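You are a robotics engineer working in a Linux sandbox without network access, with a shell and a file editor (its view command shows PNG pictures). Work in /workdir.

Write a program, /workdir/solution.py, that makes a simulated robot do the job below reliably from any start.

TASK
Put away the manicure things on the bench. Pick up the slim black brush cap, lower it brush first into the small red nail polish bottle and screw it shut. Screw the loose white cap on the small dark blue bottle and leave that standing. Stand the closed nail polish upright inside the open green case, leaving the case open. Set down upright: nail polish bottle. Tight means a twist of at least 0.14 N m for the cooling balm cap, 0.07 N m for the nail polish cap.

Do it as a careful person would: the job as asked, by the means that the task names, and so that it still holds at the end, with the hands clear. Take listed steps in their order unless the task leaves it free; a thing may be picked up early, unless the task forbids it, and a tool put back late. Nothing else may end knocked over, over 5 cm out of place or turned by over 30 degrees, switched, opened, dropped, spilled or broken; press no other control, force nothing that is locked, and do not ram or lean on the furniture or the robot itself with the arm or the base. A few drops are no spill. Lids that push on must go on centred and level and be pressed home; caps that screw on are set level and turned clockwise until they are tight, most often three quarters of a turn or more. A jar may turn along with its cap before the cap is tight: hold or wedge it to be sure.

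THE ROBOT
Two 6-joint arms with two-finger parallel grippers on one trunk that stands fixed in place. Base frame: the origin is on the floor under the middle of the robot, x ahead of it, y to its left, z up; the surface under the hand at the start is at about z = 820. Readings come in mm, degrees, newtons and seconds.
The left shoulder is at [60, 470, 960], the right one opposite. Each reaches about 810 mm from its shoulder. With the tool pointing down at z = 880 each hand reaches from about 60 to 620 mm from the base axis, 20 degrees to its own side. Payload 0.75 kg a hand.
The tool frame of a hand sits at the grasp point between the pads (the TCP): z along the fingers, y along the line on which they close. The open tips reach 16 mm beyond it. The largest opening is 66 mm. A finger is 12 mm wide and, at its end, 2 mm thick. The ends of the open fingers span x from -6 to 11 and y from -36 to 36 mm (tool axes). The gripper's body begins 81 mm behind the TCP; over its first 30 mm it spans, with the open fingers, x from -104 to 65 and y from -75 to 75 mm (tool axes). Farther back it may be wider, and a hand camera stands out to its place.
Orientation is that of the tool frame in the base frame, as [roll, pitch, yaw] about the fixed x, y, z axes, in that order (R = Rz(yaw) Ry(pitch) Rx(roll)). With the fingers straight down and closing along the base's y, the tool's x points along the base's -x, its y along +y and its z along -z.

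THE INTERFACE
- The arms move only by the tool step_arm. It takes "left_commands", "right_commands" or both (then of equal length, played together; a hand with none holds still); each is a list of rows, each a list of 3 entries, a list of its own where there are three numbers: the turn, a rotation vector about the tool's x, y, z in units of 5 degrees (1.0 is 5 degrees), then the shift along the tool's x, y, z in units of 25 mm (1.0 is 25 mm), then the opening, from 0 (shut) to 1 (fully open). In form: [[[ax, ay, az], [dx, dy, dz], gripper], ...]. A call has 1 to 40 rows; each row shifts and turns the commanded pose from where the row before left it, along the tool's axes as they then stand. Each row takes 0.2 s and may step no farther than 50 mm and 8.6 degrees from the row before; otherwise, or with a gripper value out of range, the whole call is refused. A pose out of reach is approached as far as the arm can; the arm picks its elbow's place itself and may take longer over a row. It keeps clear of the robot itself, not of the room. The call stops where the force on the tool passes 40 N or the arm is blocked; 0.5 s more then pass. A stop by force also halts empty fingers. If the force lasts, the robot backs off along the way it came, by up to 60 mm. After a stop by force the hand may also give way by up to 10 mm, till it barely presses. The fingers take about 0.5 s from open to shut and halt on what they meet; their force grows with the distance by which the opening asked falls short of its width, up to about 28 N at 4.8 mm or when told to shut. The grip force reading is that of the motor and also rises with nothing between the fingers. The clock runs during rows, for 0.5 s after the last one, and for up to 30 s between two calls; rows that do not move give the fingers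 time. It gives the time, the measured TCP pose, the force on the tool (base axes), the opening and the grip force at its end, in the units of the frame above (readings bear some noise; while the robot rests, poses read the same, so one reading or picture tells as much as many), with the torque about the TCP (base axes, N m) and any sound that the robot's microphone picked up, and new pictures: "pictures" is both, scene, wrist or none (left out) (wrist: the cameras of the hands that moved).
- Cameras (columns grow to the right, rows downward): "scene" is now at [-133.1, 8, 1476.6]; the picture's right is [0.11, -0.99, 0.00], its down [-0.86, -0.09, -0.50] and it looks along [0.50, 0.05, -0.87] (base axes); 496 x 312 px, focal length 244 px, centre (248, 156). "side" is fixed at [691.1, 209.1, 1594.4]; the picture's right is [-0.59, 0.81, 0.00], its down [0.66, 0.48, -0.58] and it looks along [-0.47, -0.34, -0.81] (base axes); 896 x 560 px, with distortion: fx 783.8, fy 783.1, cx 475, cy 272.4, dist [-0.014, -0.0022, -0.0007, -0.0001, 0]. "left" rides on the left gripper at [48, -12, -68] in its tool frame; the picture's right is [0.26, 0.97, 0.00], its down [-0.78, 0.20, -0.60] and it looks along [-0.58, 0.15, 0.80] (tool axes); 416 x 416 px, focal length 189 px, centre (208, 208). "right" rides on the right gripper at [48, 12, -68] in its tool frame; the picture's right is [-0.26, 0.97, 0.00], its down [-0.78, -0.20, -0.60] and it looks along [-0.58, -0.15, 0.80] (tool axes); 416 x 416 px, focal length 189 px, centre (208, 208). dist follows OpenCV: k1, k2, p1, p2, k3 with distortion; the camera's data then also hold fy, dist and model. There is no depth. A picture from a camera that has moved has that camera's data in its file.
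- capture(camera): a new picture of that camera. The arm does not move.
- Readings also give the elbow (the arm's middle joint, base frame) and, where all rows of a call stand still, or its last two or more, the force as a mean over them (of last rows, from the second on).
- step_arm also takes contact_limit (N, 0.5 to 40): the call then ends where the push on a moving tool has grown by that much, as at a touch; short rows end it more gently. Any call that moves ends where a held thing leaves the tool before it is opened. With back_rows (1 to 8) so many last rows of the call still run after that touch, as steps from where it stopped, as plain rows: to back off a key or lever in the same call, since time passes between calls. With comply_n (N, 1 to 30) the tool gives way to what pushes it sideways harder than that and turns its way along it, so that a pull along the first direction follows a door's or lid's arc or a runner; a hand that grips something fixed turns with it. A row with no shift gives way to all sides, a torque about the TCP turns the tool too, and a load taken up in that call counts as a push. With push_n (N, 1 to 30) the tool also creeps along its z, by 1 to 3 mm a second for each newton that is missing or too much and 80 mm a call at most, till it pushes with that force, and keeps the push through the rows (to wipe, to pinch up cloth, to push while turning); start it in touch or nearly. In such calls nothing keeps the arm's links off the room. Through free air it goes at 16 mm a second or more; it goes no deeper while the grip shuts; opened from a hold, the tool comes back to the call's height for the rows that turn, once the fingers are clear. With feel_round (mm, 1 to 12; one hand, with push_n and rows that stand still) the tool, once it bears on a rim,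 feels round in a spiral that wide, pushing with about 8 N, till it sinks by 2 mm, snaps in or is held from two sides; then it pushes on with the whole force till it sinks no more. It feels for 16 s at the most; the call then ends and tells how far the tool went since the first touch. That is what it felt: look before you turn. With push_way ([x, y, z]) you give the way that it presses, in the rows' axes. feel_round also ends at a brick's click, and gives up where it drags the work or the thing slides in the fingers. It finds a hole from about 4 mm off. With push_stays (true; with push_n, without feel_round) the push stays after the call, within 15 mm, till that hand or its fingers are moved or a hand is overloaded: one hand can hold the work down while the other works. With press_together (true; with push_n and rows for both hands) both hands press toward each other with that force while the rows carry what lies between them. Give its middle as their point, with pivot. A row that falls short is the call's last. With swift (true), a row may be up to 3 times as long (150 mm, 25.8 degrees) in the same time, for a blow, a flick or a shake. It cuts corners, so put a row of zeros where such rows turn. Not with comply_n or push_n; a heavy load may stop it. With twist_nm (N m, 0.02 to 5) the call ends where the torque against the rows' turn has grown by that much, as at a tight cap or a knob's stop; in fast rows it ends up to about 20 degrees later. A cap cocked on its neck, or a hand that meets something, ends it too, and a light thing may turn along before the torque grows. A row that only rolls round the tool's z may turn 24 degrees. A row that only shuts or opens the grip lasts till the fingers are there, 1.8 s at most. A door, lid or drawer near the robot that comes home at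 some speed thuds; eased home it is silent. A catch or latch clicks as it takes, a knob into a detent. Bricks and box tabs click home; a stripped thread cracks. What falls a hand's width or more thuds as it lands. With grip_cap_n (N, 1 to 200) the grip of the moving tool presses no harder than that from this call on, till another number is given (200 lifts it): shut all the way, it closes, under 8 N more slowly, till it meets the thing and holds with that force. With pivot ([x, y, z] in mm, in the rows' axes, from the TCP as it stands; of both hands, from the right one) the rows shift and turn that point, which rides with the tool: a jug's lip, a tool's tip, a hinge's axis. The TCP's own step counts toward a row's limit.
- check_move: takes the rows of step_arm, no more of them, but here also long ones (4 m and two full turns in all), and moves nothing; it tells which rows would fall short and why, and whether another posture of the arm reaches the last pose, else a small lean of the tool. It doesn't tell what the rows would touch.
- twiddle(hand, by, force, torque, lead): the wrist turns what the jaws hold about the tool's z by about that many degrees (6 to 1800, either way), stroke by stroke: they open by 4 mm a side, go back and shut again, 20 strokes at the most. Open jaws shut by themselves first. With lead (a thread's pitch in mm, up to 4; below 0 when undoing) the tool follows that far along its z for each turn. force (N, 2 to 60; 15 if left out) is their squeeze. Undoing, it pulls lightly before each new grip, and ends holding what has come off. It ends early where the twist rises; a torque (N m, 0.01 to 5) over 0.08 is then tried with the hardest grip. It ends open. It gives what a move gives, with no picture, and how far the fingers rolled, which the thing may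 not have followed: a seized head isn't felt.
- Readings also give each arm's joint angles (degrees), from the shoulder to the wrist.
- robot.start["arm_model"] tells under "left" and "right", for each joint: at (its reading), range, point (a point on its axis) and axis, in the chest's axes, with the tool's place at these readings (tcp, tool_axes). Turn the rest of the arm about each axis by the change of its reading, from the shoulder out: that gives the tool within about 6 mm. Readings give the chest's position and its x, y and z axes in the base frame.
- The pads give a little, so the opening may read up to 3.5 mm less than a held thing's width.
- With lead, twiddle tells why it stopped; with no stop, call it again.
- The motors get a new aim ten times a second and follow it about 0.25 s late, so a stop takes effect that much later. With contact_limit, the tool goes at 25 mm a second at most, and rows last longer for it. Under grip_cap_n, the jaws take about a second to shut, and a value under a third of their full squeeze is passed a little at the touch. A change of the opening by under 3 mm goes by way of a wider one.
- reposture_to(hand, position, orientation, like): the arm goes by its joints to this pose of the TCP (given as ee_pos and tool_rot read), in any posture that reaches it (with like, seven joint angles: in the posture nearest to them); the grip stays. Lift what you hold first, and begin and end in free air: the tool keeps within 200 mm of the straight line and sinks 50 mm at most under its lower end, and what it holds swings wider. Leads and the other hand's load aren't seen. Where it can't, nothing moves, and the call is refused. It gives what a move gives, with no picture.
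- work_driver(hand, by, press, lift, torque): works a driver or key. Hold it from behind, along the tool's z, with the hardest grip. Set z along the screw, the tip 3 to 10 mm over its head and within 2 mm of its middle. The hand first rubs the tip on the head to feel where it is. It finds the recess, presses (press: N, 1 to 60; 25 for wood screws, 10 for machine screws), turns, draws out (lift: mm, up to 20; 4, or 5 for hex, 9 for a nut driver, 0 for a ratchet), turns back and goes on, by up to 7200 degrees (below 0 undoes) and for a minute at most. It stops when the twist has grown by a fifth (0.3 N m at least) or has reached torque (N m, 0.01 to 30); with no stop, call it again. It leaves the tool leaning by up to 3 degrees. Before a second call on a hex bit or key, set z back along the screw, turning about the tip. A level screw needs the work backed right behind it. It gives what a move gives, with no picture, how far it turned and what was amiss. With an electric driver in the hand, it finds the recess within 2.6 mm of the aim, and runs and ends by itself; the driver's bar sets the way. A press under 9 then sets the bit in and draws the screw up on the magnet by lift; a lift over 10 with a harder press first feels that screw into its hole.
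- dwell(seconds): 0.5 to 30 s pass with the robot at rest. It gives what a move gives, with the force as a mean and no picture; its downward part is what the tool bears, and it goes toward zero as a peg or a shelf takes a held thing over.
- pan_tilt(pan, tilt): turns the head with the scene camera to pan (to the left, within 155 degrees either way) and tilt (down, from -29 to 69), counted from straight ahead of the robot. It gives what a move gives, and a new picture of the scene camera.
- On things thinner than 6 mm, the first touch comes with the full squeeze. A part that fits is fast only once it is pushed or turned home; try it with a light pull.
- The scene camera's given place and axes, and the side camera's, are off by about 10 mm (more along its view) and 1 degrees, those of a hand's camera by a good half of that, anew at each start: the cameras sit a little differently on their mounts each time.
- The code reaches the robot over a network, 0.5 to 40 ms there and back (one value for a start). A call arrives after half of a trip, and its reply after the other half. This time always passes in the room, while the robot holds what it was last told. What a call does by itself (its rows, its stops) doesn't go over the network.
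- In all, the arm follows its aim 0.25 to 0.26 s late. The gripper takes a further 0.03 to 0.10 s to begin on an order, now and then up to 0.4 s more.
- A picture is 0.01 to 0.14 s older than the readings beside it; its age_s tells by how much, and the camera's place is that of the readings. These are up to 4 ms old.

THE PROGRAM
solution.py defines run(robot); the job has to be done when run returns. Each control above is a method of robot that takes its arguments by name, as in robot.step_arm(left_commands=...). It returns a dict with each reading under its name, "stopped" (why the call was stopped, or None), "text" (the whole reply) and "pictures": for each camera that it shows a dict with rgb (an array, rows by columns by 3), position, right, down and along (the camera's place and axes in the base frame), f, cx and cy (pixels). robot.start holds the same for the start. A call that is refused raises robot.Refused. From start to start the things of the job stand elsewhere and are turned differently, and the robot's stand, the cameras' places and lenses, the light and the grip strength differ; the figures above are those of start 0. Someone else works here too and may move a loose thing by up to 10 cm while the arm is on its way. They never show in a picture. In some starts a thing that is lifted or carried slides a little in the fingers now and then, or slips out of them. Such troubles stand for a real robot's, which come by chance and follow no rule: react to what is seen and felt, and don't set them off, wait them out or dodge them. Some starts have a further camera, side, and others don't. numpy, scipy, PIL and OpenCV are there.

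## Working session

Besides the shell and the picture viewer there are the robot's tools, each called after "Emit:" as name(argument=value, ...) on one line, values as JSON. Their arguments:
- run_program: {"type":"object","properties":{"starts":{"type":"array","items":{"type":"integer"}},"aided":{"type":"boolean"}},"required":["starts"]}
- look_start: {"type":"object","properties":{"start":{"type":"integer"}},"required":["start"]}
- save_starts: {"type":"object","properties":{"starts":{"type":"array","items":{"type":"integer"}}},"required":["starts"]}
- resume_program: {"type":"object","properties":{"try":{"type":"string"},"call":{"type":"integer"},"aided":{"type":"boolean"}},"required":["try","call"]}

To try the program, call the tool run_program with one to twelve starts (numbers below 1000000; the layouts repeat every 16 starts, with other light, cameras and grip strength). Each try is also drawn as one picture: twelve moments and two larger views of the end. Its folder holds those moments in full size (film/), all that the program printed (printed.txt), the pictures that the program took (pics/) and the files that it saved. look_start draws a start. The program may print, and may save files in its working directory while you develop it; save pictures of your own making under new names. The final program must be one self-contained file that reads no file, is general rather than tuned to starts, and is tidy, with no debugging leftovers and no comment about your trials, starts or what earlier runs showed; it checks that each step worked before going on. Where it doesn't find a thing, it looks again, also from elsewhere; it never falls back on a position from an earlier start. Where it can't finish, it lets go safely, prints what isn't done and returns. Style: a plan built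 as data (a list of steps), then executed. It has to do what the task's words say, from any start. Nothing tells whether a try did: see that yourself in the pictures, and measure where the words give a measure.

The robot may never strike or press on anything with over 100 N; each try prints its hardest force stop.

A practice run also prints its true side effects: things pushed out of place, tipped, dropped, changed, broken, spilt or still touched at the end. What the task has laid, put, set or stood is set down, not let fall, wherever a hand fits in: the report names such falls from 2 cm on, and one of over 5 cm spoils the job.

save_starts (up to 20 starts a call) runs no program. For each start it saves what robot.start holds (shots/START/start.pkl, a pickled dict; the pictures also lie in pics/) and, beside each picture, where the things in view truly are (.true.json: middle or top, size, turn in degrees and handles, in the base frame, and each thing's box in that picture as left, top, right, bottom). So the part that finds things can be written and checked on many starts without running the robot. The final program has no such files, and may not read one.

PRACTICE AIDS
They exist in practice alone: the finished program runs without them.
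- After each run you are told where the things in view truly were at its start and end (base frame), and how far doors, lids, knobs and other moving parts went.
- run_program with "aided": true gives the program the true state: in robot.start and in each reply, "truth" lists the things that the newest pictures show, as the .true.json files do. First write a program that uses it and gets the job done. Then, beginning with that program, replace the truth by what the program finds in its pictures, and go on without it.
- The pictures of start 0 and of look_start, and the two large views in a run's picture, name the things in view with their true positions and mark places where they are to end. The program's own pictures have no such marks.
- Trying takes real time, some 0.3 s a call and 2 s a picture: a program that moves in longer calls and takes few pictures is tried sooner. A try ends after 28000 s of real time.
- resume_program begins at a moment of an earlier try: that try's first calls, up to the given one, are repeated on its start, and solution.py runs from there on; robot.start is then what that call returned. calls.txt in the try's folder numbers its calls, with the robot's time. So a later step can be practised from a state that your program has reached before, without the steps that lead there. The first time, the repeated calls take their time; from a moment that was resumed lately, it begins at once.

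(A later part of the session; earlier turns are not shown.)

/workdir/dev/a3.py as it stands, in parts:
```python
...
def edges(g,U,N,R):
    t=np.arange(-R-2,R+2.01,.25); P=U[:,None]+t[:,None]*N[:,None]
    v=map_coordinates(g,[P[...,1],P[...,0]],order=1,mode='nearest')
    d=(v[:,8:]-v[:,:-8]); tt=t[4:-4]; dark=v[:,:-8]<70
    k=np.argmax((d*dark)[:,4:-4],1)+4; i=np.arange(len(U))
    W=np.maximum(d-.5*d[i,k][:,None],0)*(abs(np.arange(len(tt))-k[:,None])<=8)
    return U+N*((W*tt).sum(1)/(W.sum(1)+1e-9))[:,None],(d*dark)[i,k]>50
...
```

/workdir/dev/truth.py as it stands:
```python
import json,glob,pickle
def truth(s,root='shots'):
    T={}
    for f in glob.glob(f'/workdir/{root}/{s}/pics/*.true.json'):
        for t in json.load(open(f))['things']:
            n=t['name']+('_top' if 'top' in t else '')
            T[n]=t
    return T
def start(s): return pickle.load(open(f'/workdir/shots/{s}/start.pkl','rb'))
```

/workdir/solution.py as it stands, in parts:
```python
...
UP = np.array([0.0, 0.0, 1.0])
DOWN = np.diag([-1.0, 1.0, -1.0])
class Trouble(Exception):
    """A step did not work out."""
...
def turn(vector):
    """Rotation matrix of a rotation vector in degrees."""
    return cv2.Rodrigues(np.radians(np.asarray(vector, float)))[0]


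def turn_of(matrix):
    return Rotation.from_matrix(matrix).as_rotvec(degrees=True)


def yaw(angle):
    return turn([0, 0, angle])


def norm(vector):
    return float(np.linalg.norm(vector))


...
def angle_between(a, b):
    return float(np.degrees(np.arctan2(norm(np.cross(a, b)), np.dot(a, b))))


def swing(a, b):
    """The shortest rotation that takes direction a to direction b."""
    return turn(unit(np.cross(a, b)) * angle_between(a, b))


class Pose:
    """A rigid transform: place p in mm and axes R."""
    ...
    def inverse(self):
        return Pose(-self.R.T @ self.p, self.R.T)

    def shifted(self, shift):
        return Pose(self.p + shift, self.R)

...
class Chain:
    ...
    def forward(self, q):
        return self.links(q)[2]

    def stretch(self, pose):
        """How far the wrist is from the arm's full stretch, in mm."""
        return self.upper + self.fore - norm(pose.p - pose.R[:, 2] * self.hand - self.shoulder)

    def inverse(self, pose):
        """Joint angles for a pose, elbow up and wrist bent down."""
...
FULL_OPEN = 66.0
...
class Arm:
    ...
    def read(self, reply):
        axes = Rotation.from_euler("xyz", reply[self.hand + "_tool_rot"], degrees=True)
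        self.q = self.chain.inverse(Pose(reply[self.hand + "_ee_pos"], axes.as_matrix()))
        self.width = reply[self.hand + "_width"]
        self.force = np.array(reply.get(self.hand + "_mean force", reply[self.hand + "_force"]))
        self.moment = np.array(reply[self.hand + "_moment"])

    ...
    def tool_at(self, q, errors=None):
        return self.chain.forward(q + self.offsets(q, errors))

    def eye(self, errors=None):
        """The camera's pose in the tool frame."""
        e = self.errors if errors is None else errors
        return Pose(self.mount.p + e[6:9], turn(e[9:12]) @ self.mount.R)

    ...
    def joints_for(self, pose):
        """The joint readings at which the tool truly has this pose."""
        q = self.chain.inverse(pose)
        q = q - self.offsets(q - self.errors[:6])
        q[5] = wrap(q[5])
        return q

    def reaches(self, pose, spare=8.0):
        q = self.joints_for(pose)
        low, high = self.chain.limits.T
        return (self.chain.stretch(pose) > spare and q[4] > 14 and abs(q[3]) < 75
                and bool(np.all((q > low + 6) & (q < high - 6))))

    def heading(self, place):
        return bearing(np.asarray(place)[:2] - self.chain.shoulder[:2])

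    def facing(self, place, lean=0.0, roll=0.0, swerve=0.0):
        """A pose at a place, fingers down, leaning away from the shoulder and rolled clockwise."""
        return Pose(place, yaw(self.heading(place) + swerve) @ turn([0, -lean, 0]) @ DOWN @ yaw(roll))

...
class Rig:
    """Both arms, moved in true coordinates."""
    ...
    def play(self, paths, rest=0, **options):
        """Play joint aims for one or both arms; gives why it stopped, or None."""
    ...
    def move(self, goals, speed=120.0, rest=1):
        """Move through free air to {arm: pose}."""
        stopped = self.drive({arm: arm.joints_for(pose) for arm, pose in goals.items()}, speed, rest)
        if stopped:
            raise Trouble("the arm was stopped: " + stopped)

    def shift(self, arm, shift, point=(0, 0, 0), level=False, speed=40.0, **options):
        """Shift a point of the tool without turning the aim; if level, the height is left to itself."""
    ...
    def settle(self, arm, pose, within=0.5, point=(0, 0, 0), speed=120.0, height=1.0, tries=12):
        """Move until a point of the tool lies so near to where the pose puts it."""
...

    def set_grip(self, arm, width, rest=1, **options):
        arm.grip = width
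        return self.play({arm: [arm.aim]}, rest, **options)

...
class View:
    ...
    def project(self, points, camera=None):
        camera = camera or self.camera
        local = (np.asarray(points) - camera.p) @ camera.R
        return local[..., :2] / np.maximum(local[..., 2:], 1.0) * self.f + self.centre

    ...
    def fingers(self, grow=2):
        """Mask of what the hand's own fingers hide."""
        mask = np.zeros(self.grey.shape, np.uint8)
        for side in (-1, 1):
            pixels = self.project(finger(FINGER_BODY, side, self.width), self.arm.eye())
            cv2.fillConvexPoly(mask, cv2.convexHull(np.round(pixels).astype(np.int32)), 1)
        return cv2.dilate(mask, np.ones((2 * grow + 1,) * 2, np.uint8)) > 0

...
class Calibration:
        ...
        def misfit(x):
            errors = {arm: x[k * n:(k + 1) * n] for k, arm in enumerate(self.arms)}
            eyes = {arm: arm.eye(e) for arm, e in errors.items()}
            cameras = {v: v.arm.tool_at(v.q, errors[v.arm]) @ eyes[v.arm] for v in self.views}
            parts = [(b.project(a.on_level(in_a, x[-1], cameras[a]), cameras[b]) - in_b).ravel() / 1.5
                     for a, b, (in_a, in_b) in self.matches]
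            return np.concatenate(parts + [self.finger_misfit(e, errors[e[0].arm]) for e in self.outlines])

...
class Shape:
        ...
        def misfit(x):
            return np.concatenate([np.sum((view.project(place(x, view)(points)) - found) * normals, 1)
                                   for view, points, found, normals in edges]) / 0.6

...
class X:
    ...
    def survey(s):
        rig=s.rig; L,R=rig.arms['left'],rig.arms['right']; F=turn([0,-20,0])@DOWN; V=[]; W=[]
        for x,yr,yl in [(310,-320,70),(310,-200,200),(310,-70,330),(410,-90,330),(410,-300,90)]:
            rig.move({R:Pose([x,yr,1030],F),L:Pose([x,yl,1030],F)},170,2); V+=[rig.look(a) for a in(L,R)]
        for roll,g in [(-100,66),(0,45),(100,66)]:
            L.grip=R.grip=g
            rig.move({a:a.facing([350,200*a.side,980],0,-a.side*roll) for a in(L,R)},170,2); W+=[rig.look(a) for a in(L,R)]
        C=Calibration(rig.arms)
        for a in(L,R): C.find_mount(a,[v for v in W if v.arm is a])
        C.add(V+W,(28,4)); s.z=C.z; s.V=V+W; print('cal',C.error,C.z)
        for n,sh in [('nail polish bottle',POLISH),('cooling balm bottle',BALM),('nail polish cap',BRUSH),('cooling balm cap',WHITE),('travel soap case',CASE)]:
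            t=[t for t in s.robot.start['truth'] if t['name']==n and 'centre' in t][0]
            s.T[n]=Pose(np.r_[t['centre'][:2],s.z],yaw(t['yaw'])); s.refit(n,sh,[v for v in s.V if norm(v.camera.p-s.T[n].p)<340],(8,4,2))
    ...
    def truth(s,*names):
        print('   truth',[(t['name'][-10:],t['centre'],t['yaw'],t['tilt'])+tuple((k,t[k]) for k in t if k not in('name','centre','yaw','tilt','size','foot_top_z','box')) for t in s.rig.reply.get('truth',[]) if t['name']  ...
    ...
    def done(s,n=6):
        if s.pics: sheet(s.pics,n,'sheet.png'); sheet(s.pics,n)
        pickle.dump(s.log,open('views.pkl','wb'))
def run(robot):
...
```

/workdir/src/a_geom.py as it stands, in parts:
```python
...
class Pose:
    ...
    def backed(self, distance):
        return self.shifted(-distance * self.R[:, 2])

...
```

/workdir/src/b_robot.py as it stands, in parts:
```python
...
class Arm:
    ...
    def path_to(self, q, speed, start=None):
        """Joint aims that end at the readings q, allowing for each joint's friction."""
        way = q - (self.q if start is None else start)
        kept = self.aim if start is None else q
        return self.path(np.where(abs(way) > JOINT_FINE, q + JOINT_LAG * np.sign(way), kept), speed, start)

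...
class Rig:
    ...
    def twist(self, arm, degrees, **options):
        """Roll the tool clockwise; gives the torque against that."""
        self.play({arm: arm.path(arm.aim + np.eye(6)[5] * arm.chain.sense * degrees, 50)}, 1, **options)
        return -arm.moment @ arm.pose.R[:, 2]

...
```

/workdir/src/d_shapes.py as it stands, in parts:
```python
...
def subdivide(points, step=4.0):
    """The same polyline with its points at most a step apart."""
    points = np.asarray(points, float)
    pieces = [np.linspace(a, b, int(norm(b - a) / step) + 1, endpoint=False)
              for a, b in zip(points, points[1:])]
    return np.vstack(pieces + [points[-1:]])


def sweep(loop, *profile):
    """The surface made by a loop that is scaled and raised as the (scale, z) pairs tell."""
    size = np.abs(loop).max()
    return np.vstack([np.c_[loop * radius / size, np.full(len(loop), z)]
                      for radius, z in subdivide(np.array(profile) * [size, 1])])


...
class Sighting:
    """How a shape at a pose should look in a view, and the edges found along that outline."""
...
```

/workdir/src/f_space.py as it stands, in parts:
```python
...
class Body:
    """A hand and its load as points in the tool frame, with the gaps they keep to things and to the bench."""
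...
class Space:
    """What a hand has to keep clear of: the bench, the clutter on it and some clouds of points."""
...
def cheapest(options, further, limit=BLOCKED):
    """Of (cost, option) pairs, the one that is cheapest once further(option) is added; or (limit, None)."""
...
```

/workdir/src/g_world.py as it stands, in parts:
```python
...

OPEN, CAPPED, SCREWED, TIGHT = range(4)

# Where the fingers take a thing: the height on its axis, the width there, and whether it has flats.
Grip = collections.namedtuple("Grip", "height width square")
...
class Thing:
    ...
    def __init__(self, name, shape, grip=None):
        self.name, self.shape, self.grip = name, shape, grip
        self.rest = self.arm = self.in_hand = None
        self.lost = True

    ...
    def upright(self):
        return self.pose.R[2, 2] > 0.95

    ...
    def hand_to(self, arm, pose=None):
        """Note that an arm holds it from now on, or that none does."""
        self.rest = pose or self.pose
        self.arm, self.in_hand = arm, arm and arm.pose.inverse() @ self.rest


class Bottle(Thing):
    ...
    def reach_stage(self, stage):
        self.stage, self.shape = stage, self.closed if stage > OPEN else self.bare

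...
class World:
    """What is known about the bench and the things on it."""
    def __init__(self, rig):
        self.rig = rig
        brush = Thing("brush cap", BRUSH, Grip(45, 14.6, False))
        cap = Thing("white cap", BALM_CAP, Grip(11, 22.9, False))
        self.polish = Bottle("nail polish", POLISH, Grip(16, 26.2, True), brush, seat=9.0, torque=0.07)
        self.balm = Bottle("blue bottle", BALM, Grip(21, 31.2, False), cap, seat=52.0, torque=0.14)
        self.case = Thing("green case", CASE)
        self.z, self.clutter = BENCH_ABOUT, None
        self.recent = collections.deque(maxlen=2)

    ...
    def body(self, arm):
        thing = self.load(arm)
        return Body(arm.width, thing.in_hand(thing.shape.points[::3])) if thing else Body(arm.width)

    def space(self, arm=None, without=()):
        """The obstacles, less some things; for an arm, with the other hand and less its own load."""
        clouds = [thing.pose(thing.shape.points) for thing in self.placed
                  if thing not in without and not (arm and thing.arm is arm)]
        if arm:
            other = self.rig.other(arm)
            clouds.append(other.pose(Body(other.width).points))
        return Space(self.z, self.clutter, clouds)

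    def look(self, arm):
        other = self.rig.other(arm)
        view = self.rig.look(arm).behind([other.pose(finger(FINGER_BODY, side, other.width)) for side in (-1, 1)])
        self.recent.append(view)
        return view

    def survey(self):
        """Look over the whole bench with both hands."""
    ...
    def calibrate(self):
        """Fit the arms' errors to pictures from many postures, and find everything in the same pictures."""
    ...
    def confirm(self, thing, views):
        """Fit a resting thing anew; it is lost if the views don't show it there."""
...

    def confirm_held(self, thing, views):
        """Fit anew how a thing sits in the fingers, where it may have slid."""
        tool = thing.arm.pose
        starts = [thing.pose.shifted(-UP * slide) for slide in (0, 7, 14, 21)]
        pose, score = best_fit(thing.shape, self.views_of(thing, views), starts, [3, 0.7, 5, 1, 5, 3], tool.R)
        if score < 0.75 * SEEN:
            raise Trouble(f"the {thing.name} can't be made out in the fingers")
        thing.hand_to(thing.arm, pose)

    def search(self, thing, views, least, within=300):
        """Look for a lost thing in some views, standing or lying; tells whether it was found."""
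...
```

```bash
cd /workdir && cat > src/h_hands.py <<'E'


# ------------------------------------------------------------ the hands' skills

STANDOFF = 60.0  # how far back along the fingers a hand looks before it goes in
LIFT = 28.0
OPENING = 18.0  # how much wider than a thing the fingers open
SLIDE = 14.0  # how far a carried thing may slide down unnoticed
LEANS = (0, 12, -12, 24, -24, 36, -36, 48, -48)

# An arm, where it takes a thing, and the tool's pose in the thing's frame.
Grasp = collections.namedtuple("Grasp", "arm grip tool")


def grasp_pose(grip, around, lean, depth=7.0):
    """The tool's pose on a thing: turned around its axis, leaning from it, the axis so deep in the fingers."""
    R = yaw(around) @ turn([0, lean, 0]) @ DOWN
    return Pose(UP * grip.height - depth * R[:, 2], R)


def standing(place, cost=0.0):
    """Goals for a thing that is to stand at a place, turned any way."""
    return [(cost, Pose(place, yaw(angle))) for angle in range(0, 360, 15)]


def straightened(pose, place):
    return Pose(place, swing(pose.R[:, 2], UP) @ pose.R)


class Stop:
    """Costs of a hand's stop at a thing: it comes and goes along its fingers, or lifts the thing."""

    def __init__(self, arm, grip, space, lift=LIFT, unwound=False):
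        self.arm, self.space, self.lift, self.unwound = arm, space, lift, unwound
        self.body = Body(grip.width + OPENING)

    def poses(self, pose):
        return [pose.shifted(UP * self.lift), pose.backed(STANDOFF), pose]

    def strain(self, pose):
        if pose.R[2, 2] > -0.5 or self.arm.chain.stretch(pose) < 10:
            return BLOCKED
        roll = self.arm.chain.sense * self.arm.joints_for(pose)[5]
        wish = (roll + ROLL_END) / 150 if self.unwound else 0.1 * abs(roll) / ROLL_END
        return max(map(self.arm.strain, self.poses(pose))) + wish

    def risk(self, pose):
        return max(self.space.risk(self.body, at) for at in self.poses(pose) + [pose.backed(STANDOFF / 2)])

    def best(self, goals, tool):
        """The cost of the best of some (cost, pose) goals for a thing so held, and the tool's pose there."""
        return cheapest([(cost + self.strain(goal @ tool), goal @ tool) for cost, goal in goals], self.risk)


class Hands:
    """Moves that carry things about, each of them checked."""

    def __init__(self, rig, world):
        self.rig, self.world = rig, world

    def travel(self, arm, goal, speed=130.0):
        """Go to a pose by a way that is clear; a load is carried no higher than need be."""
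        world, load = self.world, self.world.load(arm)
        space, body = world.space(arm), world.body(arm)

        def raised(pose, level):
            pose = pose.shifted(UP * max(0, world.z + level - pose(body.points)[:, 2].min()))
            while arm.chain.stretch(pose) < 8 and pose.p[0] > 200:
                pose = pose.shifted(-5 * yaw(arm.heading(pose.p))[:, 0])
            return pose

        def way(level):
            aims, last = [], arm.pose
            for stop in (raised(last, level), raised(goal, level), goal):
                if norm(stop.p - last.p) + norm(turn_of(stop.R.T @ last.R)) > 3:
                    aims += arm.path_to(arm.joints_for(stop), speed, aims[-1] if aims else None)
                    aims, last = aims + aims[-1:], stop
            return aims or [arm.aim]

        def risk(aims):
            risks = [space.risk(body, arm.tool_at(q), comfort=24) for q in aims]
            return max(risks) + 0.1 * sum(risks)

        liked = 120 if not load and norm((goal.p - arm.pose.p)[:2]) > 50 else 0
        ways = [(abs(level - liked) / 200, way(level)) for level in (0, 30, 55, 85, 120, 160, 200)]
        self.rig.play({arm: cheapest(ways, risk, np.inf)[1]}, 1)

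    def park(self, arm):
        """Take a hand out of the other's way; a load stays upright."""
        place = np.array([290, 380 * arm.side, self.world.z + 200])
        if norm(arm.pose.p - place) > 25:
            kept = Pose(place, yaw(arm.heading(place) - arm.heading(arm.pose.p)) @ arm.pose.R)
            self.travel(arm, kept if self.world.load(arm) else arm.facing(place, 10), 160)

    def plan_pick(self, thing, goals, lift=LIFT, grips=None, leans=LEANS, lean_cost=0.6, unwound=False):
        """The best grasp from which a thing can reach one of its goals, and its cost."""
        space, options = self.world.space(without=[thing]), []
        itself = Space(-np.inf, [[0, 0]], [thing.pose(thing.shape.points)])
        free = [arm for arm in self.rig.arms if not self.world.load(arm)]
        depths = (7.0,) if thing.upright else (7.0, 12.0)
        for arm, grip, lean, depth in itertools.product(free, grips or thing.grips, leans, depths):
            here = Stop(arm, grip, space, unwound=unwound and not goals)
            tools = [grasp_pose(grip, around, lean, depth) for around in range(0, 360, 90 if grip.square else 15)]
            strains = [here.strain(thing.pose @ tool) for tool in tools]
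            if min(strains) >= BLOCKED or itself.risk(here.body, thing.pose @ tools[0]) >= BLOCKED:
                continue
            cost = lean_cost * abs(lean) / 48 + (depth - 7) / 5
            cost += Stop(arm, grip, space, lift, unwound).best(goals, tools[0])[0] if goals else 0
            options += [(cost + strain, (here, Grasp(arm, grip, tool))) for strain, tool in zip(strains, tools)]
        cost, option = cheapest(options, lambda option: option[0].risk(thing.pose @ option[1].tool))
        return cost, option and option[1]

    def close_on(self, thing, grasp):
        """From the standoff, go in to a thing and grip it."""
        arm, goal = grasp.arm, thing.pose @ grasp.tool
        self.rig.settle(arm, goal.backed(STANDOFF), 3, 8, tries=3)
        self.rig.settle(arm, goal.backed(9), 1.5, 3, speed=70, tries=4)
        self.rig.settle(arm, goal)
        self.rig.set_grip(arm, 0)
        if not -4.5 < arm.width - grasp.grip.width < 3.5:
            self.rig.set_grip(arm, grasp.grip.width + OPENING)
            self.rig.move({arm: goal.backed(STANDOFF)}, 60)
            thing.lost = not thing.arm
            raise Trouble(f"the fingers missed the {thing.name}")

    def take(self, thing, grasp):
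        """Grip a resting thing."""
        if not grasp:
            raise Trouble(f"no hand can get at the {thing.name}")
        arm = grasp.arm
        self.park(self.rig.other(arm))
        arm.grip = grasp.grip.width + OPENING
        self.travel(arm, (thing.pose @ grasp.tool).backed(STANDOFF))
        self.world.confirm(thing, [self.world.look(arm)])
        self.close_on(thing, grasp)
        aside = arm.pose.inverse()(thing.pose(UP * grasp.grip.height))[1]
        thing.hand_to(arm, thing.pose.shifted(-aside * arm.pose.R[:, 1]))
        thing.held_at = grasp.grip

    def lift(self, thing, height=LIFT):
        arm, width = thing.arm, thing.arm.width
        self.rig.move({arm: arm.pose.shifted(UP * height)}, 50)
        if arm.width < width - 6:
            raise Trouble(f"the {thing.name} did not stay in the fingers")

    def carry(self, thing, goals, lift=LIFT, unwound=False):
        """Bring a held thing over the best of its goals; gives that place."""
        arm = thing.arm
        self.park(self.rig.other(arm))
        stop = Stop(arm, thing.held_at, self.world.space(without=[thing]), lift, unwound)
        pose = stop.best(goals, thing.in_hand.inverse())[1]
        if not pose:
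            raise Trouble(f"the hand can't bring the {thing.name} to its place")
        self.travel(arm, pose.shifted(UP * lift), 100)
        return pose(thing.in_hand.p)

    def hold_at(self, thing, place, within, height, askew=3.0, tries=9):
        """Hold a thing with its foot at a place, and upright if it leans by more than askew."""
        arm = thing.arm
        pose = straightened(thing.pose, place) @ thing.in_hand.inverse()
        if angle_between(thing.pose.R[:, 2], UP) < askew or not arm.reaches(pose):
            pose = arm.pose.shifted(place - thing.pose.p)
        self.rig.settle(arm, pose, within, height, thing.in_hand.p, 40, tries)

    def lower(self, thing, place):
        """Lower a thing until its foot rests at a place."""
        self.hold_at(thing, place + UP * 7, 1.5, 3, askew=5, tries=5)
        for _ in range(3):
            if thing.pose.p[2] > place[2] + 0.7:
                self.rig.shift(thing.arm, place - UP - thing.pose.p, speed=20)
        return thing.pose.p[2] < place[2] + 2.5

    def release(self, thing, z):
        """Let go of a thing that stands on the level z, draw back and see that it stays."""
        arm = thing.arm
        thing.hand_to(None, straightened(thing.pose, np.r_[thing.pose.p[:2], z]))
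        self.rig.set_grip(arm, thing.held_at.width + OPENING)
        self.rig.move({arm: arm.pose.backed(STANDOFF)}, 60)
        self.world.confirm(thing, [self.world.look(arm)])

    def bring(self, thing, goals, lift=LIFT, into=None):
        """Pick a thing up, unless it is held, and stand it at one of its goals, which may lie in another thing."""
        if not thing.arm:
            self.take(thing, self.plan_pick(thing, goals, lift)[1])
            self.lift(thing)
        place = self.carry(thing, goals, lift)
        views = [self.world.look(thing.arm)]
        self.world.confirm_held(thing, views)
        if into:
            place = into.pose.inverse()(place)
            self.world.confirm(into, views)
            place = into.pose(place)
        self.lower(thing, place)
        self.release(thing, place[2])

    def watch(self, arm, point, subjects=()):
        """Bring a free hand to where its camera sees a point from the side, clear of a hand that turns over it."""
        world, body, options = self.world, Body(FULL_OPEN), []
        turning = sweep(CIRCLE, (75, 110), (112, 140), (112, 240)) + [*point[:2], world.z]
        space, between = world.space(arm, more=[turning]), world.space(without=subjects).solids
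        for lean, swerve, away, height in itertools.product((45, 28), (0, 22, -22, 44, -44), (140, 175, 210),
                                                            (70, 105, 140)):
            place = point[:2] - away * yaw(arm.heading(point) + swerve)[:2, 0]
            pose = Pose([*place, world.z + height], arm.facing(point, lean, swerve=swerve).R)
            options.append((away / 100 + height / 100 + arm.strain(pose), pose))

        def further(pose):
            line = subdivide([pose(arm.eye().p), point], 8)
            return space.risk(body, pose, comfort=24) + 3 * (between.query(line)[0].min() < 22)

        pose = cheapest(options, further)[1]
        if pose:
            arm.grip = FULL_OPEN
            self.travel(arm, pose, 160)
        return bool(pose)
E
python3 - <<'E'
p='/workdir/src/g_world.py'; s=open(p).read()
s=s.replace("self.rest = self.arm = self.in_hand = None","self.rest = self.arm = self.in_hand = self.held_at = None")
s=s.replace('''        return Body(arm.width, thing.in_hand(thing.shape.points[::3])) if thing else Body(arm.width)
''','''        if not thing:
            return Body(max(arm.width, arm.grip))
        points = thing.pose(thing.shape.points[::5])
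        return Body(arm.width, arm.pose.inverse()(np.vstack([points, points - UP * SLIDE])))
''')
s=s.replace("def space(self, arm=None, without=()):","def space(self, arm=None, without=(), more=()):").replace("return Space(self.z, self.clutter, clouds)","return Space(self.z, self.clutter, clouds + list(more))")
s=s.replace("OPEN, CAPPED, SCREWED, TIGHT = range(4)\n","OPEN, CAPPED, SCREWED, TIGHT = range(4)\nSLIDE = 14.0  # how far a carried thing may slide down unnoticed\n")
open(p,'w').write(s)
p='/workdir/src/h_hands.py'; s=open(p).read()
s=s.replace("SLIDE = 14.0  # how far a carried thing may slide down unnoticed\n","")
open(p,'w').write(s)
E
cat > src/i_job.py <<'E'


# ------------------------------------------------------------------- the job

WORK_AREA = np.array(list(itertools.product(range(315, 480, 10), range(-330, 331, 10))), float)
NEAR_HOME = 30.0  # how far from its first place the blue bottle may be left
CASE_FLOOR = np.array([0.0, -3.0, 3.0])


class Job:
    """The steps of the job. Each does nothing if its aim is already reached."""

    def __init__(self, robot):
        self.rig = Rig(robot)
        self.world = World(self.rig)
        self.hands = Hands(self.rig, self.world)

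    def spots(self, thing, wish, count=3):
        """The best free spots of the bench for a thing, as (cost, place); wish gives each place's own cost."""
        room = self.world.space(without=[thing]).room(WORK_AREA) - thing.shape.radius
        places = np.c_[WORK_AREA, np.full(len(room), self.world.z)]
        costs = wish(places) + (np.maximum(0, 55 - room) / 25) ** 2 + BLOCKED * (room < 18)
        spots = []
        for i in np.argsort(costs):
            if len(spots) < count and all(norm(places[i] - place) > 25 for _, place in spots):
                spots.append((costs[i], places[i]))
        return spots

    def goals(self, thing, wish):
        return [goal for cost, place in self.spots(thing, wish) for goal in standing(place, cost)]

    @staticmethod
    def upright_reach(arm, places, height):
        """The cost of reaching down to some places from this height over them."""
        spare = arm.chain.upper + arm.chain.fore - np.linalg.norm(
            places + UP * (height + arm.chain.hand) - arm.chain.shoulder, axis=-1)
        return (np.maximum(0, 30 - spare) / 20) ** 2 + BLOCKED * (spare < 12)

    def turning_cost(self, arm, bottle, place):
        """The cost of a hand's turning a bottle's cap all round at a place."""
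        space, body = self.world.space(without=[bottle, bottle.cap]), Body(bottle.cap.grip.width + OPENING)
        over = place + UP * (bottle.cap_grip.height + 7)
        return (self.upright_reach(arm, place, bottle.cap_grip.height + 7 + STANDOFF)
                + max(space.risk(body, arm.facing(over, roll=roll)) for roll in range(0, 360, 30)))

    def make_room(self, bottle):
        """Have a bottle stand where a hand can get its cap and turn it all round."""
        world, cap = self.world, bottle.cap
        if bottle.stage == TIGHT or bottle.stage > OPEN and bottle.held_at is bottle.cap_grip and bottle.arm:
            return
        extra = {arm: 0.0 for arm in self.rig.arms}
        if bottle.stage == OPEN:
            extra = {arm: BLOCKED * (cap.arm is not arm) if cap.arm else
                     min(3.0, self.upright_reach(arm, cap.pose.p, cap.grip.height + 7 + STANDOFF))
                     + norm(cap.pose.p - arm.chain.shoulder) / 100 for arm in extra}
        extra = {arm: cost - min(extra.values()) for arm, cost in extra.items()}
        here = bottle.pose.p
        staying = min(cost + self.turning_cost(arm, bottle, here) for arm, cost in extra.items())
        if bottle.arm or not bottle.upright:
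            staying = np.inf
        if staying < 1.2:
            return
        spots = []
        for arm, cost in extra.items():
            def wish(places):
                far = np.linalg.norm(places - (bottle.home or bottle.pose).p, axis=1)
                return (far / 200 + bool(bottle.home) * 0.7 * (far > NEAR_HOME)
                        + self.upright_reach(arm, places, bottle.cap_grip.height + 7 + STANDOFF))
            spots += [(cost + own, self.turning_cost(arm, bottle, place), place)
                      for own, place in self.spots(bottle, wish, 8) if cost + own < BLOCKED]
        spots = sorted(spots, key=lambda spot: spot[0] + spot[1])[:3]
        if not spots:
            raise Trouble(f"there is no room for the {bottle.name}")
        if staying > spots[0][1] + 0.6:
            least = spots[0][0] + spots[0][1]
            self.hands.bring(bottle, [goal for a, b, place in spots for goal in standing(place, a + b - least)])

    def put_cap_on(self, bottle):
        """Pick up a bottle's cap and lower it onto the neck, watched by both hands' cameras."""
        world, hands, cap = self.world, self.hands, bottle.cap
        if bottle.stage > OPEN:
            return
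        mouth = bottle.bare.height
        lift = mouth - bottle.seat + SLIDE + 8
        seats = standing(bottle.pose(UP * bottle.seat))
        if not cap.arm:
            hands.take(cap, hands.plan_pick(cap, seats, lift, lean_cost=6, unwound=True)[1])
            hands.lift(cap)
        hands.carry(cap, seats, lift, unwound=True)
        arm, other = cap.arm, self.rig.other(cap.arm)
        world.confirm(bottle, [world.look(arm)])
        eyes = [arm] + [other] * hands.watch(other, bottle.pose(UP * mouth), [bottle, cap])
        for _ in range(4):
            views = [world.look(eye) for eye in eyes]
            world.confirm_held(cap, views)
            world.confirm(bottle, views)
            off = bottle.pose(UP * (mouth + 4)) - cap.pose.p
            if norm(off[:2]) < 0.7 and abs(off[2]) < 3:
                break
            hands.hold_at(cap, bottle.pose(UP * (mouth + 4)), 0.45, 1.5)
        for height in np.arange(mouth - 4, bottle.seat + 7, -9):
            hands.hold_at(cap, bottle.pose(UP * height), 0.8, 3, askew=90, tries=4)
        hands.lower(cap, bottle.pose(UP * bottle.seat))
        world.confirm_held(cap, [world.look(eye) for eye in eyes])
        if norm(cap.pose.p - bottle.pose(UP * bottle.seat)) > 5:
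            hands.lift(cap, lift)
            raise Trouble(f"the {cap.name} did not go onto the neck")
        cap.hand_to(None)
        bottle.reach_stage(CAPPED)
        bottle.hand_to(arm)
        bottle.held_at = bottle.cap_grip

    def take_cap(self, bottle):
        """Grip the cap of a standing bottle straight from above, with the wrist unwound."""
        self.hands.take(bottle, self.hands.plan_pick(bottle, [], grips=[bottle.cap_grip], leans=[0], unwound=True)[1])

    @staticmethod
    def coaxial(bottle):
        """Whether a bottle sits in the fingers so that a roll of the wrist turns its cap cleanly."""
        pad = bottle.in_hand(UP * bottle.cap_grip.height) - [0, 0, 7]
        return norm(pad[:2]) < 2 and abs(pad[2]) < 5 and angle_between(bottle.in_hand.R[:, 2], -UP) < 4

    def screw(self, bottle):
        """Press the cap on and turn it clockwise; the thread has taken if the bottle then lifts with it."""
        world, rig, hands = self.world, self.rig, self.hands
        if bottle.stage > CAPPED:
            return
        if bottle.arm and not (self.coaxial(bottle) and bottle.arm.roll < -60):
            hands.release(bottle, world.z)
        if not bottle.arm:
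            self.take_cap(bottle)
        arm, other = bottle.arm, rig.other(bottle.arm)
        eyes = [arm] + [other] * hands.watch(other, bottle.pose(UP * bottle.bare.height), [bottle])
        rig.twist(arm, ROLL_END - arm.roll, push_n=8, push_way=list(-arm.chain.forward(arm.aim).R[2]))
        foot = np.r_[bottle.pose.p[:2], world.z]
        bottle.hand_to(arm, straightened(bottle.pose, foot))
        hands.lift(bottle, 18)
        views = [world.look(eye) for eye in eyes]
        turns = [Pose(R=yaw(angle)) for angle in range(0, bottle.shape.period, 30)]
        stayed = best_fit(bottle.bare, views, [straightened(bottle.pose, foot) @ t for t in turns], ON_BENCH)
        came = best_fit(bottle.bare, views, [bottle.pose @ t for t in turns], [3, 3, 3, 2, 2, 15])
        if stayed[1] > came[1]:
            bottle.cap.hand_to(arm, bottle.pose @ Pose(UP * bottle.seat))
            bottle.hand_to(None, stayed[0])
            bottle.reach_stage(OPEN)
            hands.lift(bottle.cap, bottle.bare.height - bottle.seat)
            raise Trouble(f"the thread of the {bottle.cap.name} did not take")
        bottle.hand_to(arm, came[0])
        bottle.reach_stage(SCREWED)

    def plan_meeting(self, bottle):
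        """Where the hand on the cap holds the bottle tilted for the other hand, and that hand's grasp."""
        arm, holder = bottle.arm, self.rig.other(bottle.arm)
        space, options = self.world.space(without=[bottle]), []
        bodies = {arm: Body(bottle.cap.grip.width + OPENING), holder: Body(bottle.grip.width + OPENING)}
        for x, y, height, angle in itertools.product((320, 360), (0, -50, 50), (75, 110, 145, 180),
                                                     range(0, 360, 90 if bottle.grip.square else 45)):
            R = turn([-45 * arm.side, 0, 0]) @ yaw(angle)
            pose = Pose([x, y, self.world.z + height] - bottle.grip.height * R[:, 2], R)
            tool = grasp_pose(bottle.grip, -90 * arm.side - angle, 90)
            stops = pose @ bottle.in_hand.inverse(), pose @ tool
            roll = arm.chain.sense * arm.joints_for(stops[0])[5]
            cost = height / 150 + (roll + 180) / 150 + arm.strain(stops[0]) + holder.strain(stops[1])
            options.append((cost, (*stops, Grasp(holder, bottle.grip, tool))))

        def risk(option):
            turning = [space.risk(bodies[arm], option[0] @ Pose(R=yaw(roll)), 24) for roll in range(0, 360, 45)]
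            return max(turning + [space.risk(bodies[holder], option[1].backed(b), 24) for b in (0, STANDOFF)])

        option = cheapest(options, risk)[1]
        if not option:
            raise Trouble("there is no room for the hands to meet")
        return option[0], option[2]

    def tighten(self, bottle):
        """Hold the bottle in one hand and turn the cap with the other until the torque says it is tight."""
        world, rig, hands = self.world, self.rig, self.hands
        if bottle.stage == TIGHT:
            return
        if not bottle.arm:
            self.take_cap(bottle)
            hands.lift(bottle)
        meeting, grasp = self.plan_meeting(bottle)
        arm, holder = bottle.arm, grasp.arm
        hands.park(holder)
        hands.travel(arm, meeting, 100)
        holder.grip = bottle.grip.width + OPENING
        hands.travel(holder, (bottle.pose @ grasp.tool).backed(STANDOFF))
        world.confirm_held(bottle, [world.look(arm), world.look(holder)])
        hands.close_on(bottle, grasp)
        try:
            for stroke in range(5):
                if stroke or not self.coaxial(bottle):
                    self.regrip(bottle, arm, holder)
                if self.turn_tight(bottle, arm):
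                    bottle.reach_stage(TIGHT)
                    return
            raise Trouble(f"the {bottle.cap.name} does not get tight")
        finally:
            if bottle.arm is arm:
                rig.set_grip(holder, bottle.grip.width + OPENING)
                rig.move({holder: holder.pose.backed(STANDOFF)}, 70)

    def regrip(self, bottle, arm, holder):
        """While the holder has the bottle, take its cap anew with the wrist unwound."""
        bottle.hand_to(holder)
        bottle.held_at = bottle.grip
        self.rig.set_grip(arm, bottle.cap_grip.width + OPENING)
        self.rig.move({arm: arm.pose.backed(25)}, 50)
        tools = [bottle.pose @ grasp_pose(bottle.cap_grip, around, 0) for around in range(0, 360, 10)]
        goal = min(filter(arm.reaches, tools), key=lambda tool: arm.chain.sense * arm.joints_for(tool)[5])
        tool = bottle.pose.inverse() @ goal
        self.rig.move({arm: goal.backed(25)})
        self.world.confirm_held(bottle, [self.world.look(arm), self.world.look(holder)])
        self.rig.settle(arm, bottle.pose @ tool)
        self.rig.set_grip(arm, 0)
        if abs(arm.width - bottle.cap_grip.width) > 4.5:
            raise Trouble(f"the fingers missed the {bottle.cap.name}")
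        bottle.hand_to(arm)
        bottle.held_at = bottle.cap_grip

    def turn_tight(self, bottle, arm):
        """Turn the cap in small steps; tells whether its torque got safely past what is asked."""
        body, torques = bottle.pose, [0.0]
        while arm.roll < ROLL_END and min(torques[-2:]) < bottle.torque + 0.1:
            torques.append(self.rig.twist(arm, 2 if torques[-1] > 0.1 else 5))
        bottle.hand_to(arm, body)
        return min(torques[-2:]) >= bottle.torque + 0.1

    def set_aside(self, bottle):
        """Stand a closed bottle on the bench, where the hand that reaches the case can get it."""
        case = self.world.case
        if not bottle.arm and bottle.upright:
            return
        arm = min(self.rig.arms, key=lambda arm: norm(case.pose.p - arm.chain.shoulder))
        self.hands.bring(bottle, self.goals(bottle, lambda places: (
            self.upright_reach(arm, places, 120) + self.upright_reach(bottle.arm or arm, places, 120)
            + np.linalg.norm(places - case.pose.p, axis=1) / 300)))

    def put_back(self, bottle):
        """Stand a bottle where it stood at first."""
        home, arm = bottle.home.p, bottle.arm
        if arm and bottle.held_at is bottle.cap_grip:
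            self.hands.bring(bottle, self.goals(bottle, lambda places: (
                self.upright_reach(arm, places, 130) + np.linalg.norm(places - home, axis=1) / 25)))
        if bottle.arm or not bottle.upright or norm((bottle.pose.p - home)[:2]) > NEAR_HOME:
            shifts = [(0, 0, 0)] + [yaw(angle)[:, 0] * 15 for angle in (120, 180, 240)]
            self.hands.bring(bottle, [goal for shift in shifts for goal in standing(home + shift, norm(shift) / 40)])

    def stowed(self, bottle):
        place = self.world.case.pose.inverse()(bottle.pose.p)
        return not bottle.arm and bottle.upright and abs(place[0]) < 36 and abs(place[1]) < 20

    def stow(self, bottle):
        """Stand a bottle in the open case."""
        case = self.world.case
        if not self.stowed(bottle):
            self.hands.bring(bottle, standing(case.pose(CASE_FLOOR)), lift=36 + SLIDE + 8, into=case)
        if not self.stowed(bottle):
            raise Trouble(f"the {bottle.name} does not stand in the case")

    def recover(self):
        """After trouble: see what the hands still hold, and find what is lost."""
        world = self.world
        for arm in self.rig.arms:
            thing = world.load(arm)
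            if thing and arm.width < thing.held_at.width - 7:
                thing.hand_to(None)
                thing.lost = True
        for thing in world.things:
            if thing.lost and not world.search(thing, list(world.recent)[-1:], SURE, 130):
                for arm in self.rig.arms:
                    self.hands.park(arm)
                if not world.search(thing, world.survey(), SEEN):
                    raise Trouble(f"the {thing.name} is nowhere to be seen")


PLAN = [
    ("make room for the nail polish", Job.make_room, "polish"),
    ("lower the brush cap into the nail polish", Job.put_cap_on, "polish"),
    ("screw the brush cap on", Job.screw, "polish"),
    ("tighten the brush cap", Job.tighten, "polish"),
    ("set the nail polish down", Job.set_aside, "polish"),
    ("make room for the blue bottle", Job.make_room, "balm"),
    ("put the white cap on the blue bottle", Job.put_cap_on, "balm"),
    ("screw the white cap on", Job.screw, "balm"),
    ("tighten the white cap", Job.tighten, "balm"),
    ("leave the blue bottle standing in its place", Job.put_back, "balm"),
    ("stand the nail polish in the case", Job.stow, "polish"),
]
E
cat > dev/trace.py <<'E'
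# ---- dev harness: tracing, pictures, resume states
import pickle,time,sys,traceback
np.set_printoptions(precision=1,suppress=True,linewidth=200)
class Proxy:
    def __init__(s,r,n=0): s.r=r; s.n=n; s.start=r.start; s.Refused=r.Refused; s.last=r.start; s.truth={}; s.see(r.start)
    def see(s,rep):
        for t in rep.get('truth',[]):
            if 'centre' in t: s.truth[t['name']]=t
    def __getattr__(s,k):
        f=getattr(s.r,k)
        def g(**kw):
            s.n+=1; rep=f(**kw); s.see(rep)
            if 'clock' in rep: s.last=rep
            for l in rep['text'].split('\n'):
                if 'sound' in l.lower() or 'heard' in l.lower(): log('SOUND',l[:120])
            if rep.get('stopped'): log('STOP',rep['stopped'][:150])
            return rep
        return g
LOG=open('log.txt','w'); PICS=[]; G={}; VIEWS=[]
def log(*a,loud=False):
    P=G.get('P'); t='[%d %.0fs]'%(P.n,P.last.get('clock',0)) if P else ''
    print(t,*a,file=LOG,flush=True)
    if loud: print(t,*a)
TN={'nail polish':'nail polish bottle','blue bottle':'cooling balm bottle','brush cap':'nail polish cap','white cap':'cooling balm cap','green case':'travel soap case'}
def desc(th):
    z=G['job'].world.z; p=th.pose; t=G['P'].truth.get(TN[th.name]); h=getattr(th,'bare',th.shape).height/2 if th.grip else 18
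    s='%s %s tilt%.1f'%(th.name,p.p-[0,0,z],angle_between(p.R[:,2],UP))
    if th.arm: s+=' inhand%s a%.1f w%.1f'%(th.in_hand(UP*th.held_at.height)-[0,0,7] if th.held_at else '',angle_between(th.in_hand.R[:,2],-UP),th.arm.width)
    if t: s+=' | err%s tilt%s yaw%s'%(p(UP*h)-t['centre']-G.get('off',0),t['tilt'],t['yaw'])
    return s
def crop(v,P,half,out=200,marks=()):
    c=v.project(P); k=out/(2*half); M=np.array([[k,0,out/2-k*c[0]],[0,k,out/2-k*c[1]]])
    im=cv2.warpAffine(np.uint8(np.clip(v.rgb*215,0,255)),M,(out,out),flags=cv2.INTER_CUBIC)
    for pts,col in marks:
        for u in np.atleast_2d(pts):
            if len(u): cv2.circle(im,tuple(np.round((M@[*u,1])*4).astype(int)),3,col,-1,cv2.LINE_AA,2)
    return im
def shot(th,views,tag):
    for v in views:
        S=Sighting(th.shape,th.pose,v,2); m=abs(S.misfit(th.pose))<1; d=max((th.middle-v.camera.p)@v.camera.R[:,2],30)
        im=crop(v,th.middle,max(th.shape.height*.8,32)*189/d,200,[(S.edges[m],(0,255,0)),(S.edges[~m],(255,0,0))])[::-1,::-1].copy()
        cv2.putText(im,'%d %s %s'%(G['P'].n,v.arm.hand[0],tag),(2,12),0,.42,(255,0,255),1); PICS.append(im)
def wrapm(cls,name,after):
    f=getattr(cls,name)
    def g(self,*a,**k):
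        t=time.process_time(); ok=False; r=None
        try: r=f(self,*a,**k); ok=True; return r
        finally: after(self,a,k,r,ok,time.process_time()-t)
    setattr(cls,name,g)
_bf=best_fit
def best_fit(*a,**k):
    r=_bf(*a,**k); G['score']=r[1]; G.setdefault('scores',[]).append(round(r[1],2)); return r
def _c(self,a,k,r,ok,t): log(' fit %.2f'%G['score'],desc(a[0]),'' if ok else 'FAIL'); shot(a[0],a[1],'%.2f'%G['score'])
wrapm(World,'confirm',_c); wrapm(World,'confirm_held',_c)
wrapm(World,'search',lambda s,a,k,r,ok,t:log(' search',r,len(a[1]),desc(a[0]) if a[0].pose else a[0].name))
def _g(g): return g and '%s lean%.0f q6 %.0f h%.0f'%(g.arm.hand,angle_between(g.tool.R[:,2],-UP),G['q'](g),g.grip.height)
def _p(s,a,k,r,ok,t): G['q']=lambda g:g.arm.joints_for(a[0].pose@g.tool)[5]; log(' plan',a[0].name,r and '%.2f'%r[0],r and _g(r[1]),'%.1fs'%t)
wrapm(Hands,'plan_pick',_p)
def _a(a): return '%s %s q6 %.0f F%s w%.1f'%(a.hand[0],a.pose.p-[0,0,G['job'].world.z],a.q[5],a.force.round(0),a.width)
wrapm(Hands,'travel',lambda s,a,k,r,ok,t:log('  travel',_a(a[0]),'off',a[0].pose.p-a[1].p,'%.1fs'%t))
wrapm(Rig,'settle',lambda s,a,k,r,ok,t:log('  settle',_a(a[0]),'off',a[0].pose(a[4] if len(a)>4 else (0,0,0))-a[1](a[4] if len(a)>4 else (0,0,0))))
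wrapm(Rig,'set_grip',lambda s,a,k,r,ok,t:log('  grip',_a(a[0])))
wrapm(Rig,'twist',lambda s,a,k,r,ok,t:log('  twist %.0f'%a[1],_a(a[0]),'T %.2f'%(r or 0)))
wrapm(Hands,'lower',lambda s,a,k,r,ok,t:log('  lower',r,_a(a[0].arm) if a[0].arm else ''))
def _l(s,a,k,r,ok,t):
    if ok: VIEWS.append((G['P'].n,r.arm.hand,r.q,r.width,np.uint8(np.clip(r.rgb*180,0,255))))
wrapm(Rig,'look',_l)
def save(job):
    P=job.rig.robot; job.rig.robot=None; rec=job.world.recent; job.world.recent=collections.deque(maxlen=2)
    import io
    class Pk(pickle.Pickler):
        def persistent_id(self,o):
            if isinstance(o,Tone): return [k for k,v in globals().items() if v is o][0]
            if isinstance(o,type) and globals().get(o.__name__) is o and o.__module__==Pose.__module__: return o.__name__
    Pk(open('state_%d.pkl'%P.n,'wb')).dump((job,G.get('off',0))); job.rig.robot=P; job.world.recent=rec
def load(path):
    class Up(pickle.Unpickler):
        def persistent_load(self,k): return globals()[k]
    return Up(open(path,'rb')).load()
def finish():
    if PICS:
        for i in range(0,len(PICS),40):
            ims=PICS[i:i+40]; ims=ims+[ims[0]*0]*(-len(ims)%8); cv2.imwrite('sheet%d.png'%(i//40),np.vstack([np.hstack(ims[j:j+8]) for j in range(0,len(ims),8)])[...,::-1])
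    pickle.dump(VIEWS,open('views.pkl','wb'))
def begin(robot,state=None):
    P=G['P']=Proxy(robot,int(state.split('_')[-1][:-4]) if state else 0)
    if state:
        job,G['off']=load(state); job.rig.robot=P; G['job']=job
        for a in job.rig.arms: a.read(robot.start)
    else:
        job=G['job']=Job(P); job.world.calibrate()
        e=[th.pose.p[:2]-P.truth[TN[th.name]]['centre'][:2] for th in job.world.placed if TN[th.name] in P.truth]
        if e: G['off']=np.r_[np.median(e,0),job.world.z-820]
        log('z %.1f'%job.world.z,G.get('off'))
    return job
def run(robot):
    try:
        job=begin(robot,STATE)
        for attempt in range(ATTEMPTS):
            try:
                job.recover()
                for words,step,name in PLAN:
                    n=G['P'].n; save(job); log('==',words); step(job,getattr(job.world,name))
                for a in job.rig.arms: job.hands.park(a)
                log('DONE',loud=True); break
            except Trouble as t: log('TROUBLE',t,loud=True)
    except Exception: log(traceback.format_exc()[-700:],loud=True)
    finally: finish()
E
cat > dev/mk.sh <<'E'
#!/bin/bash
# build a traced development version: mk.sh [attempts] [state] [extra file]
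cd /workdir; (cat src/*.py; cat dev/trace.py; echo "ATTEMPTS=${1:-4}"; if [ -n "$2" ]; then echo "STATE='/workdir/runs/$2.pkl'"; else echo "STATE=None"; fi; [ -n "$3" ] && cat $3) > solution.py; python3 -m py_compile solution.py
E
dev/mk.sh 2
```

```text
(no output)
```

Emit:
run_program(starts=[0], aided=true)

```text
start 0: the program ran to its end; ended at 182 s after 117 calls; force stops 0; side effects: bench polish tipped; bench polish/cap is still touched; picture: runs/013_start0/film.png
truly, at the start (base frame, mm): nail polish bottle middle [462.0, -185.0, 837.0], turned -163.0 degrees; cooling balm bottle middle [430.0, -12.0, 854.0], turned -52.0 degrees; travel soap case top [339.0, 160.0, 823.0], turned 179.0 degrees; travel soap case lid middle [338.0, 108.0, 887.0], turned to 120.0 degrees (shut 0.0, open 140.0); travel soap case middle [339.0, 160.0, 838.0], turned 179.0 degrees; cooling balm cap middle [340.0, 0.0, 829.0], turned -90.0 degrees; hand soap pump middle [554.0, 250.0, 975.0], slid to -0.0 (shut 0.0, open 12.0); nail polish cap middle [400.0, -200.0, 850.0], turned -90.0 degrees; hand soap bottle middle [565.0, 250.0, 886.0], turned -90.0 degrees; mouthwash cap middle [555.0, 370.0, 982.0], turned -90.0 degrees; mouthwash bottle middle [555.0, 370.0, 904.0], turned -90.0 degrees; lipstick cap middle [540.0, -270.0, 871.0], turned -90.0 degrees; wax pot middle [590.0, -72.0, 864.0], turned -110.0 degrees; nail tip stand middle [640.0, 155.0, 833.0], turned -90.0 degrees; makeup sponge middle [555.0, -200.0, 834.0]; lipstick middle [540.0, -270.0, 853.0], turned -90.0 degrees
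truly, at the end (base frame, mm): nail polish bottle middle [358.0, 51.0, 927.0], turned -91.0 degrees; cooling balm bottle middle [430.0, -12.0, 854.0], turned -52.0 degrees; travel soap case top [339.0, 160.0, 823.0], turned 179.0 degrees; nail polish cap middle [357.0, 36.0, 942.0], turned 32.0 degrees; travel soap case lid middle [338.0, 108.0, 887.0], turned to 120.0 degrees (shut 0.0, open 140.0); cooling balm cap middle [340.0, 0.0, 829.0], turned -90.0 degrees; travel soap case middle [339.0, 160.0, 838.0], turned 179.0 degrees; mouthwash cap middle [555.0, 370.0, 982.0], turned -90.0 degrees; wax pot middle [590.0, -72.0, 864.0], turned -110.0 degrees; hand soap pump middle [554.0, 250.0, 975.0], slid to -0.0 (shut 0.0, open 12.0); mouthwash bottle middle [555.0, 370.0, 904.0], turned -90.0 degrees; hand soap bottle middle [565.0, 250.0, 886.0], turned -90.0 degrees; makeup sponge middle [555.0, -200.0, 834.0]; middle bench drawer middle [460.0, 149.0, 669.0], slid to 0.0 (shut 0.0, open 400.0); nail tip stand middle [640.0, 155.0, 833.0], turned -90.0 degrees; toothbrush middle [525.0, 534.0, 827.0], turned -86.0 degrees
truly, parts that move: travel soap case lid turns from 0 (shut) to 140 (open) degrees: 120 at the start, 120 to 120 on the way, 120 at the end; hand soap pump slides from 0 (shut) to 12 (open) mm: -0 at the start, -0 to -0 on the way, -0 at the end; sprung arm of the tongs turns from 0 (shut) to 12 (open) degrees: 12 at the start, 12 to 12 on the way, 12 at the end; toothbrush key slides from 0 (shut) to 3 (open) mm: -0 at the start, -0 to -0 on the way, -0 at the end; right bench drawer slides from 0 (shut) to 400 (open) mm: 0 at the start, 0 to 0 on the way, 0 at the end; wax warmer dial turns from 0 (shut) to 180 (open) degrees: 0 at the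 start, 0 to 0 on the way, 0 at the end; middle bench drawer slides from 0 (shut) to 400 (open) mm: 0 at the start, 0 to 0 on the way, 0 at the end
[117 182s] TROUBLE the hand can't bring the nail polish to its place
[117 182s] TROUBLE the hand can't bring the nail polish to its place
```

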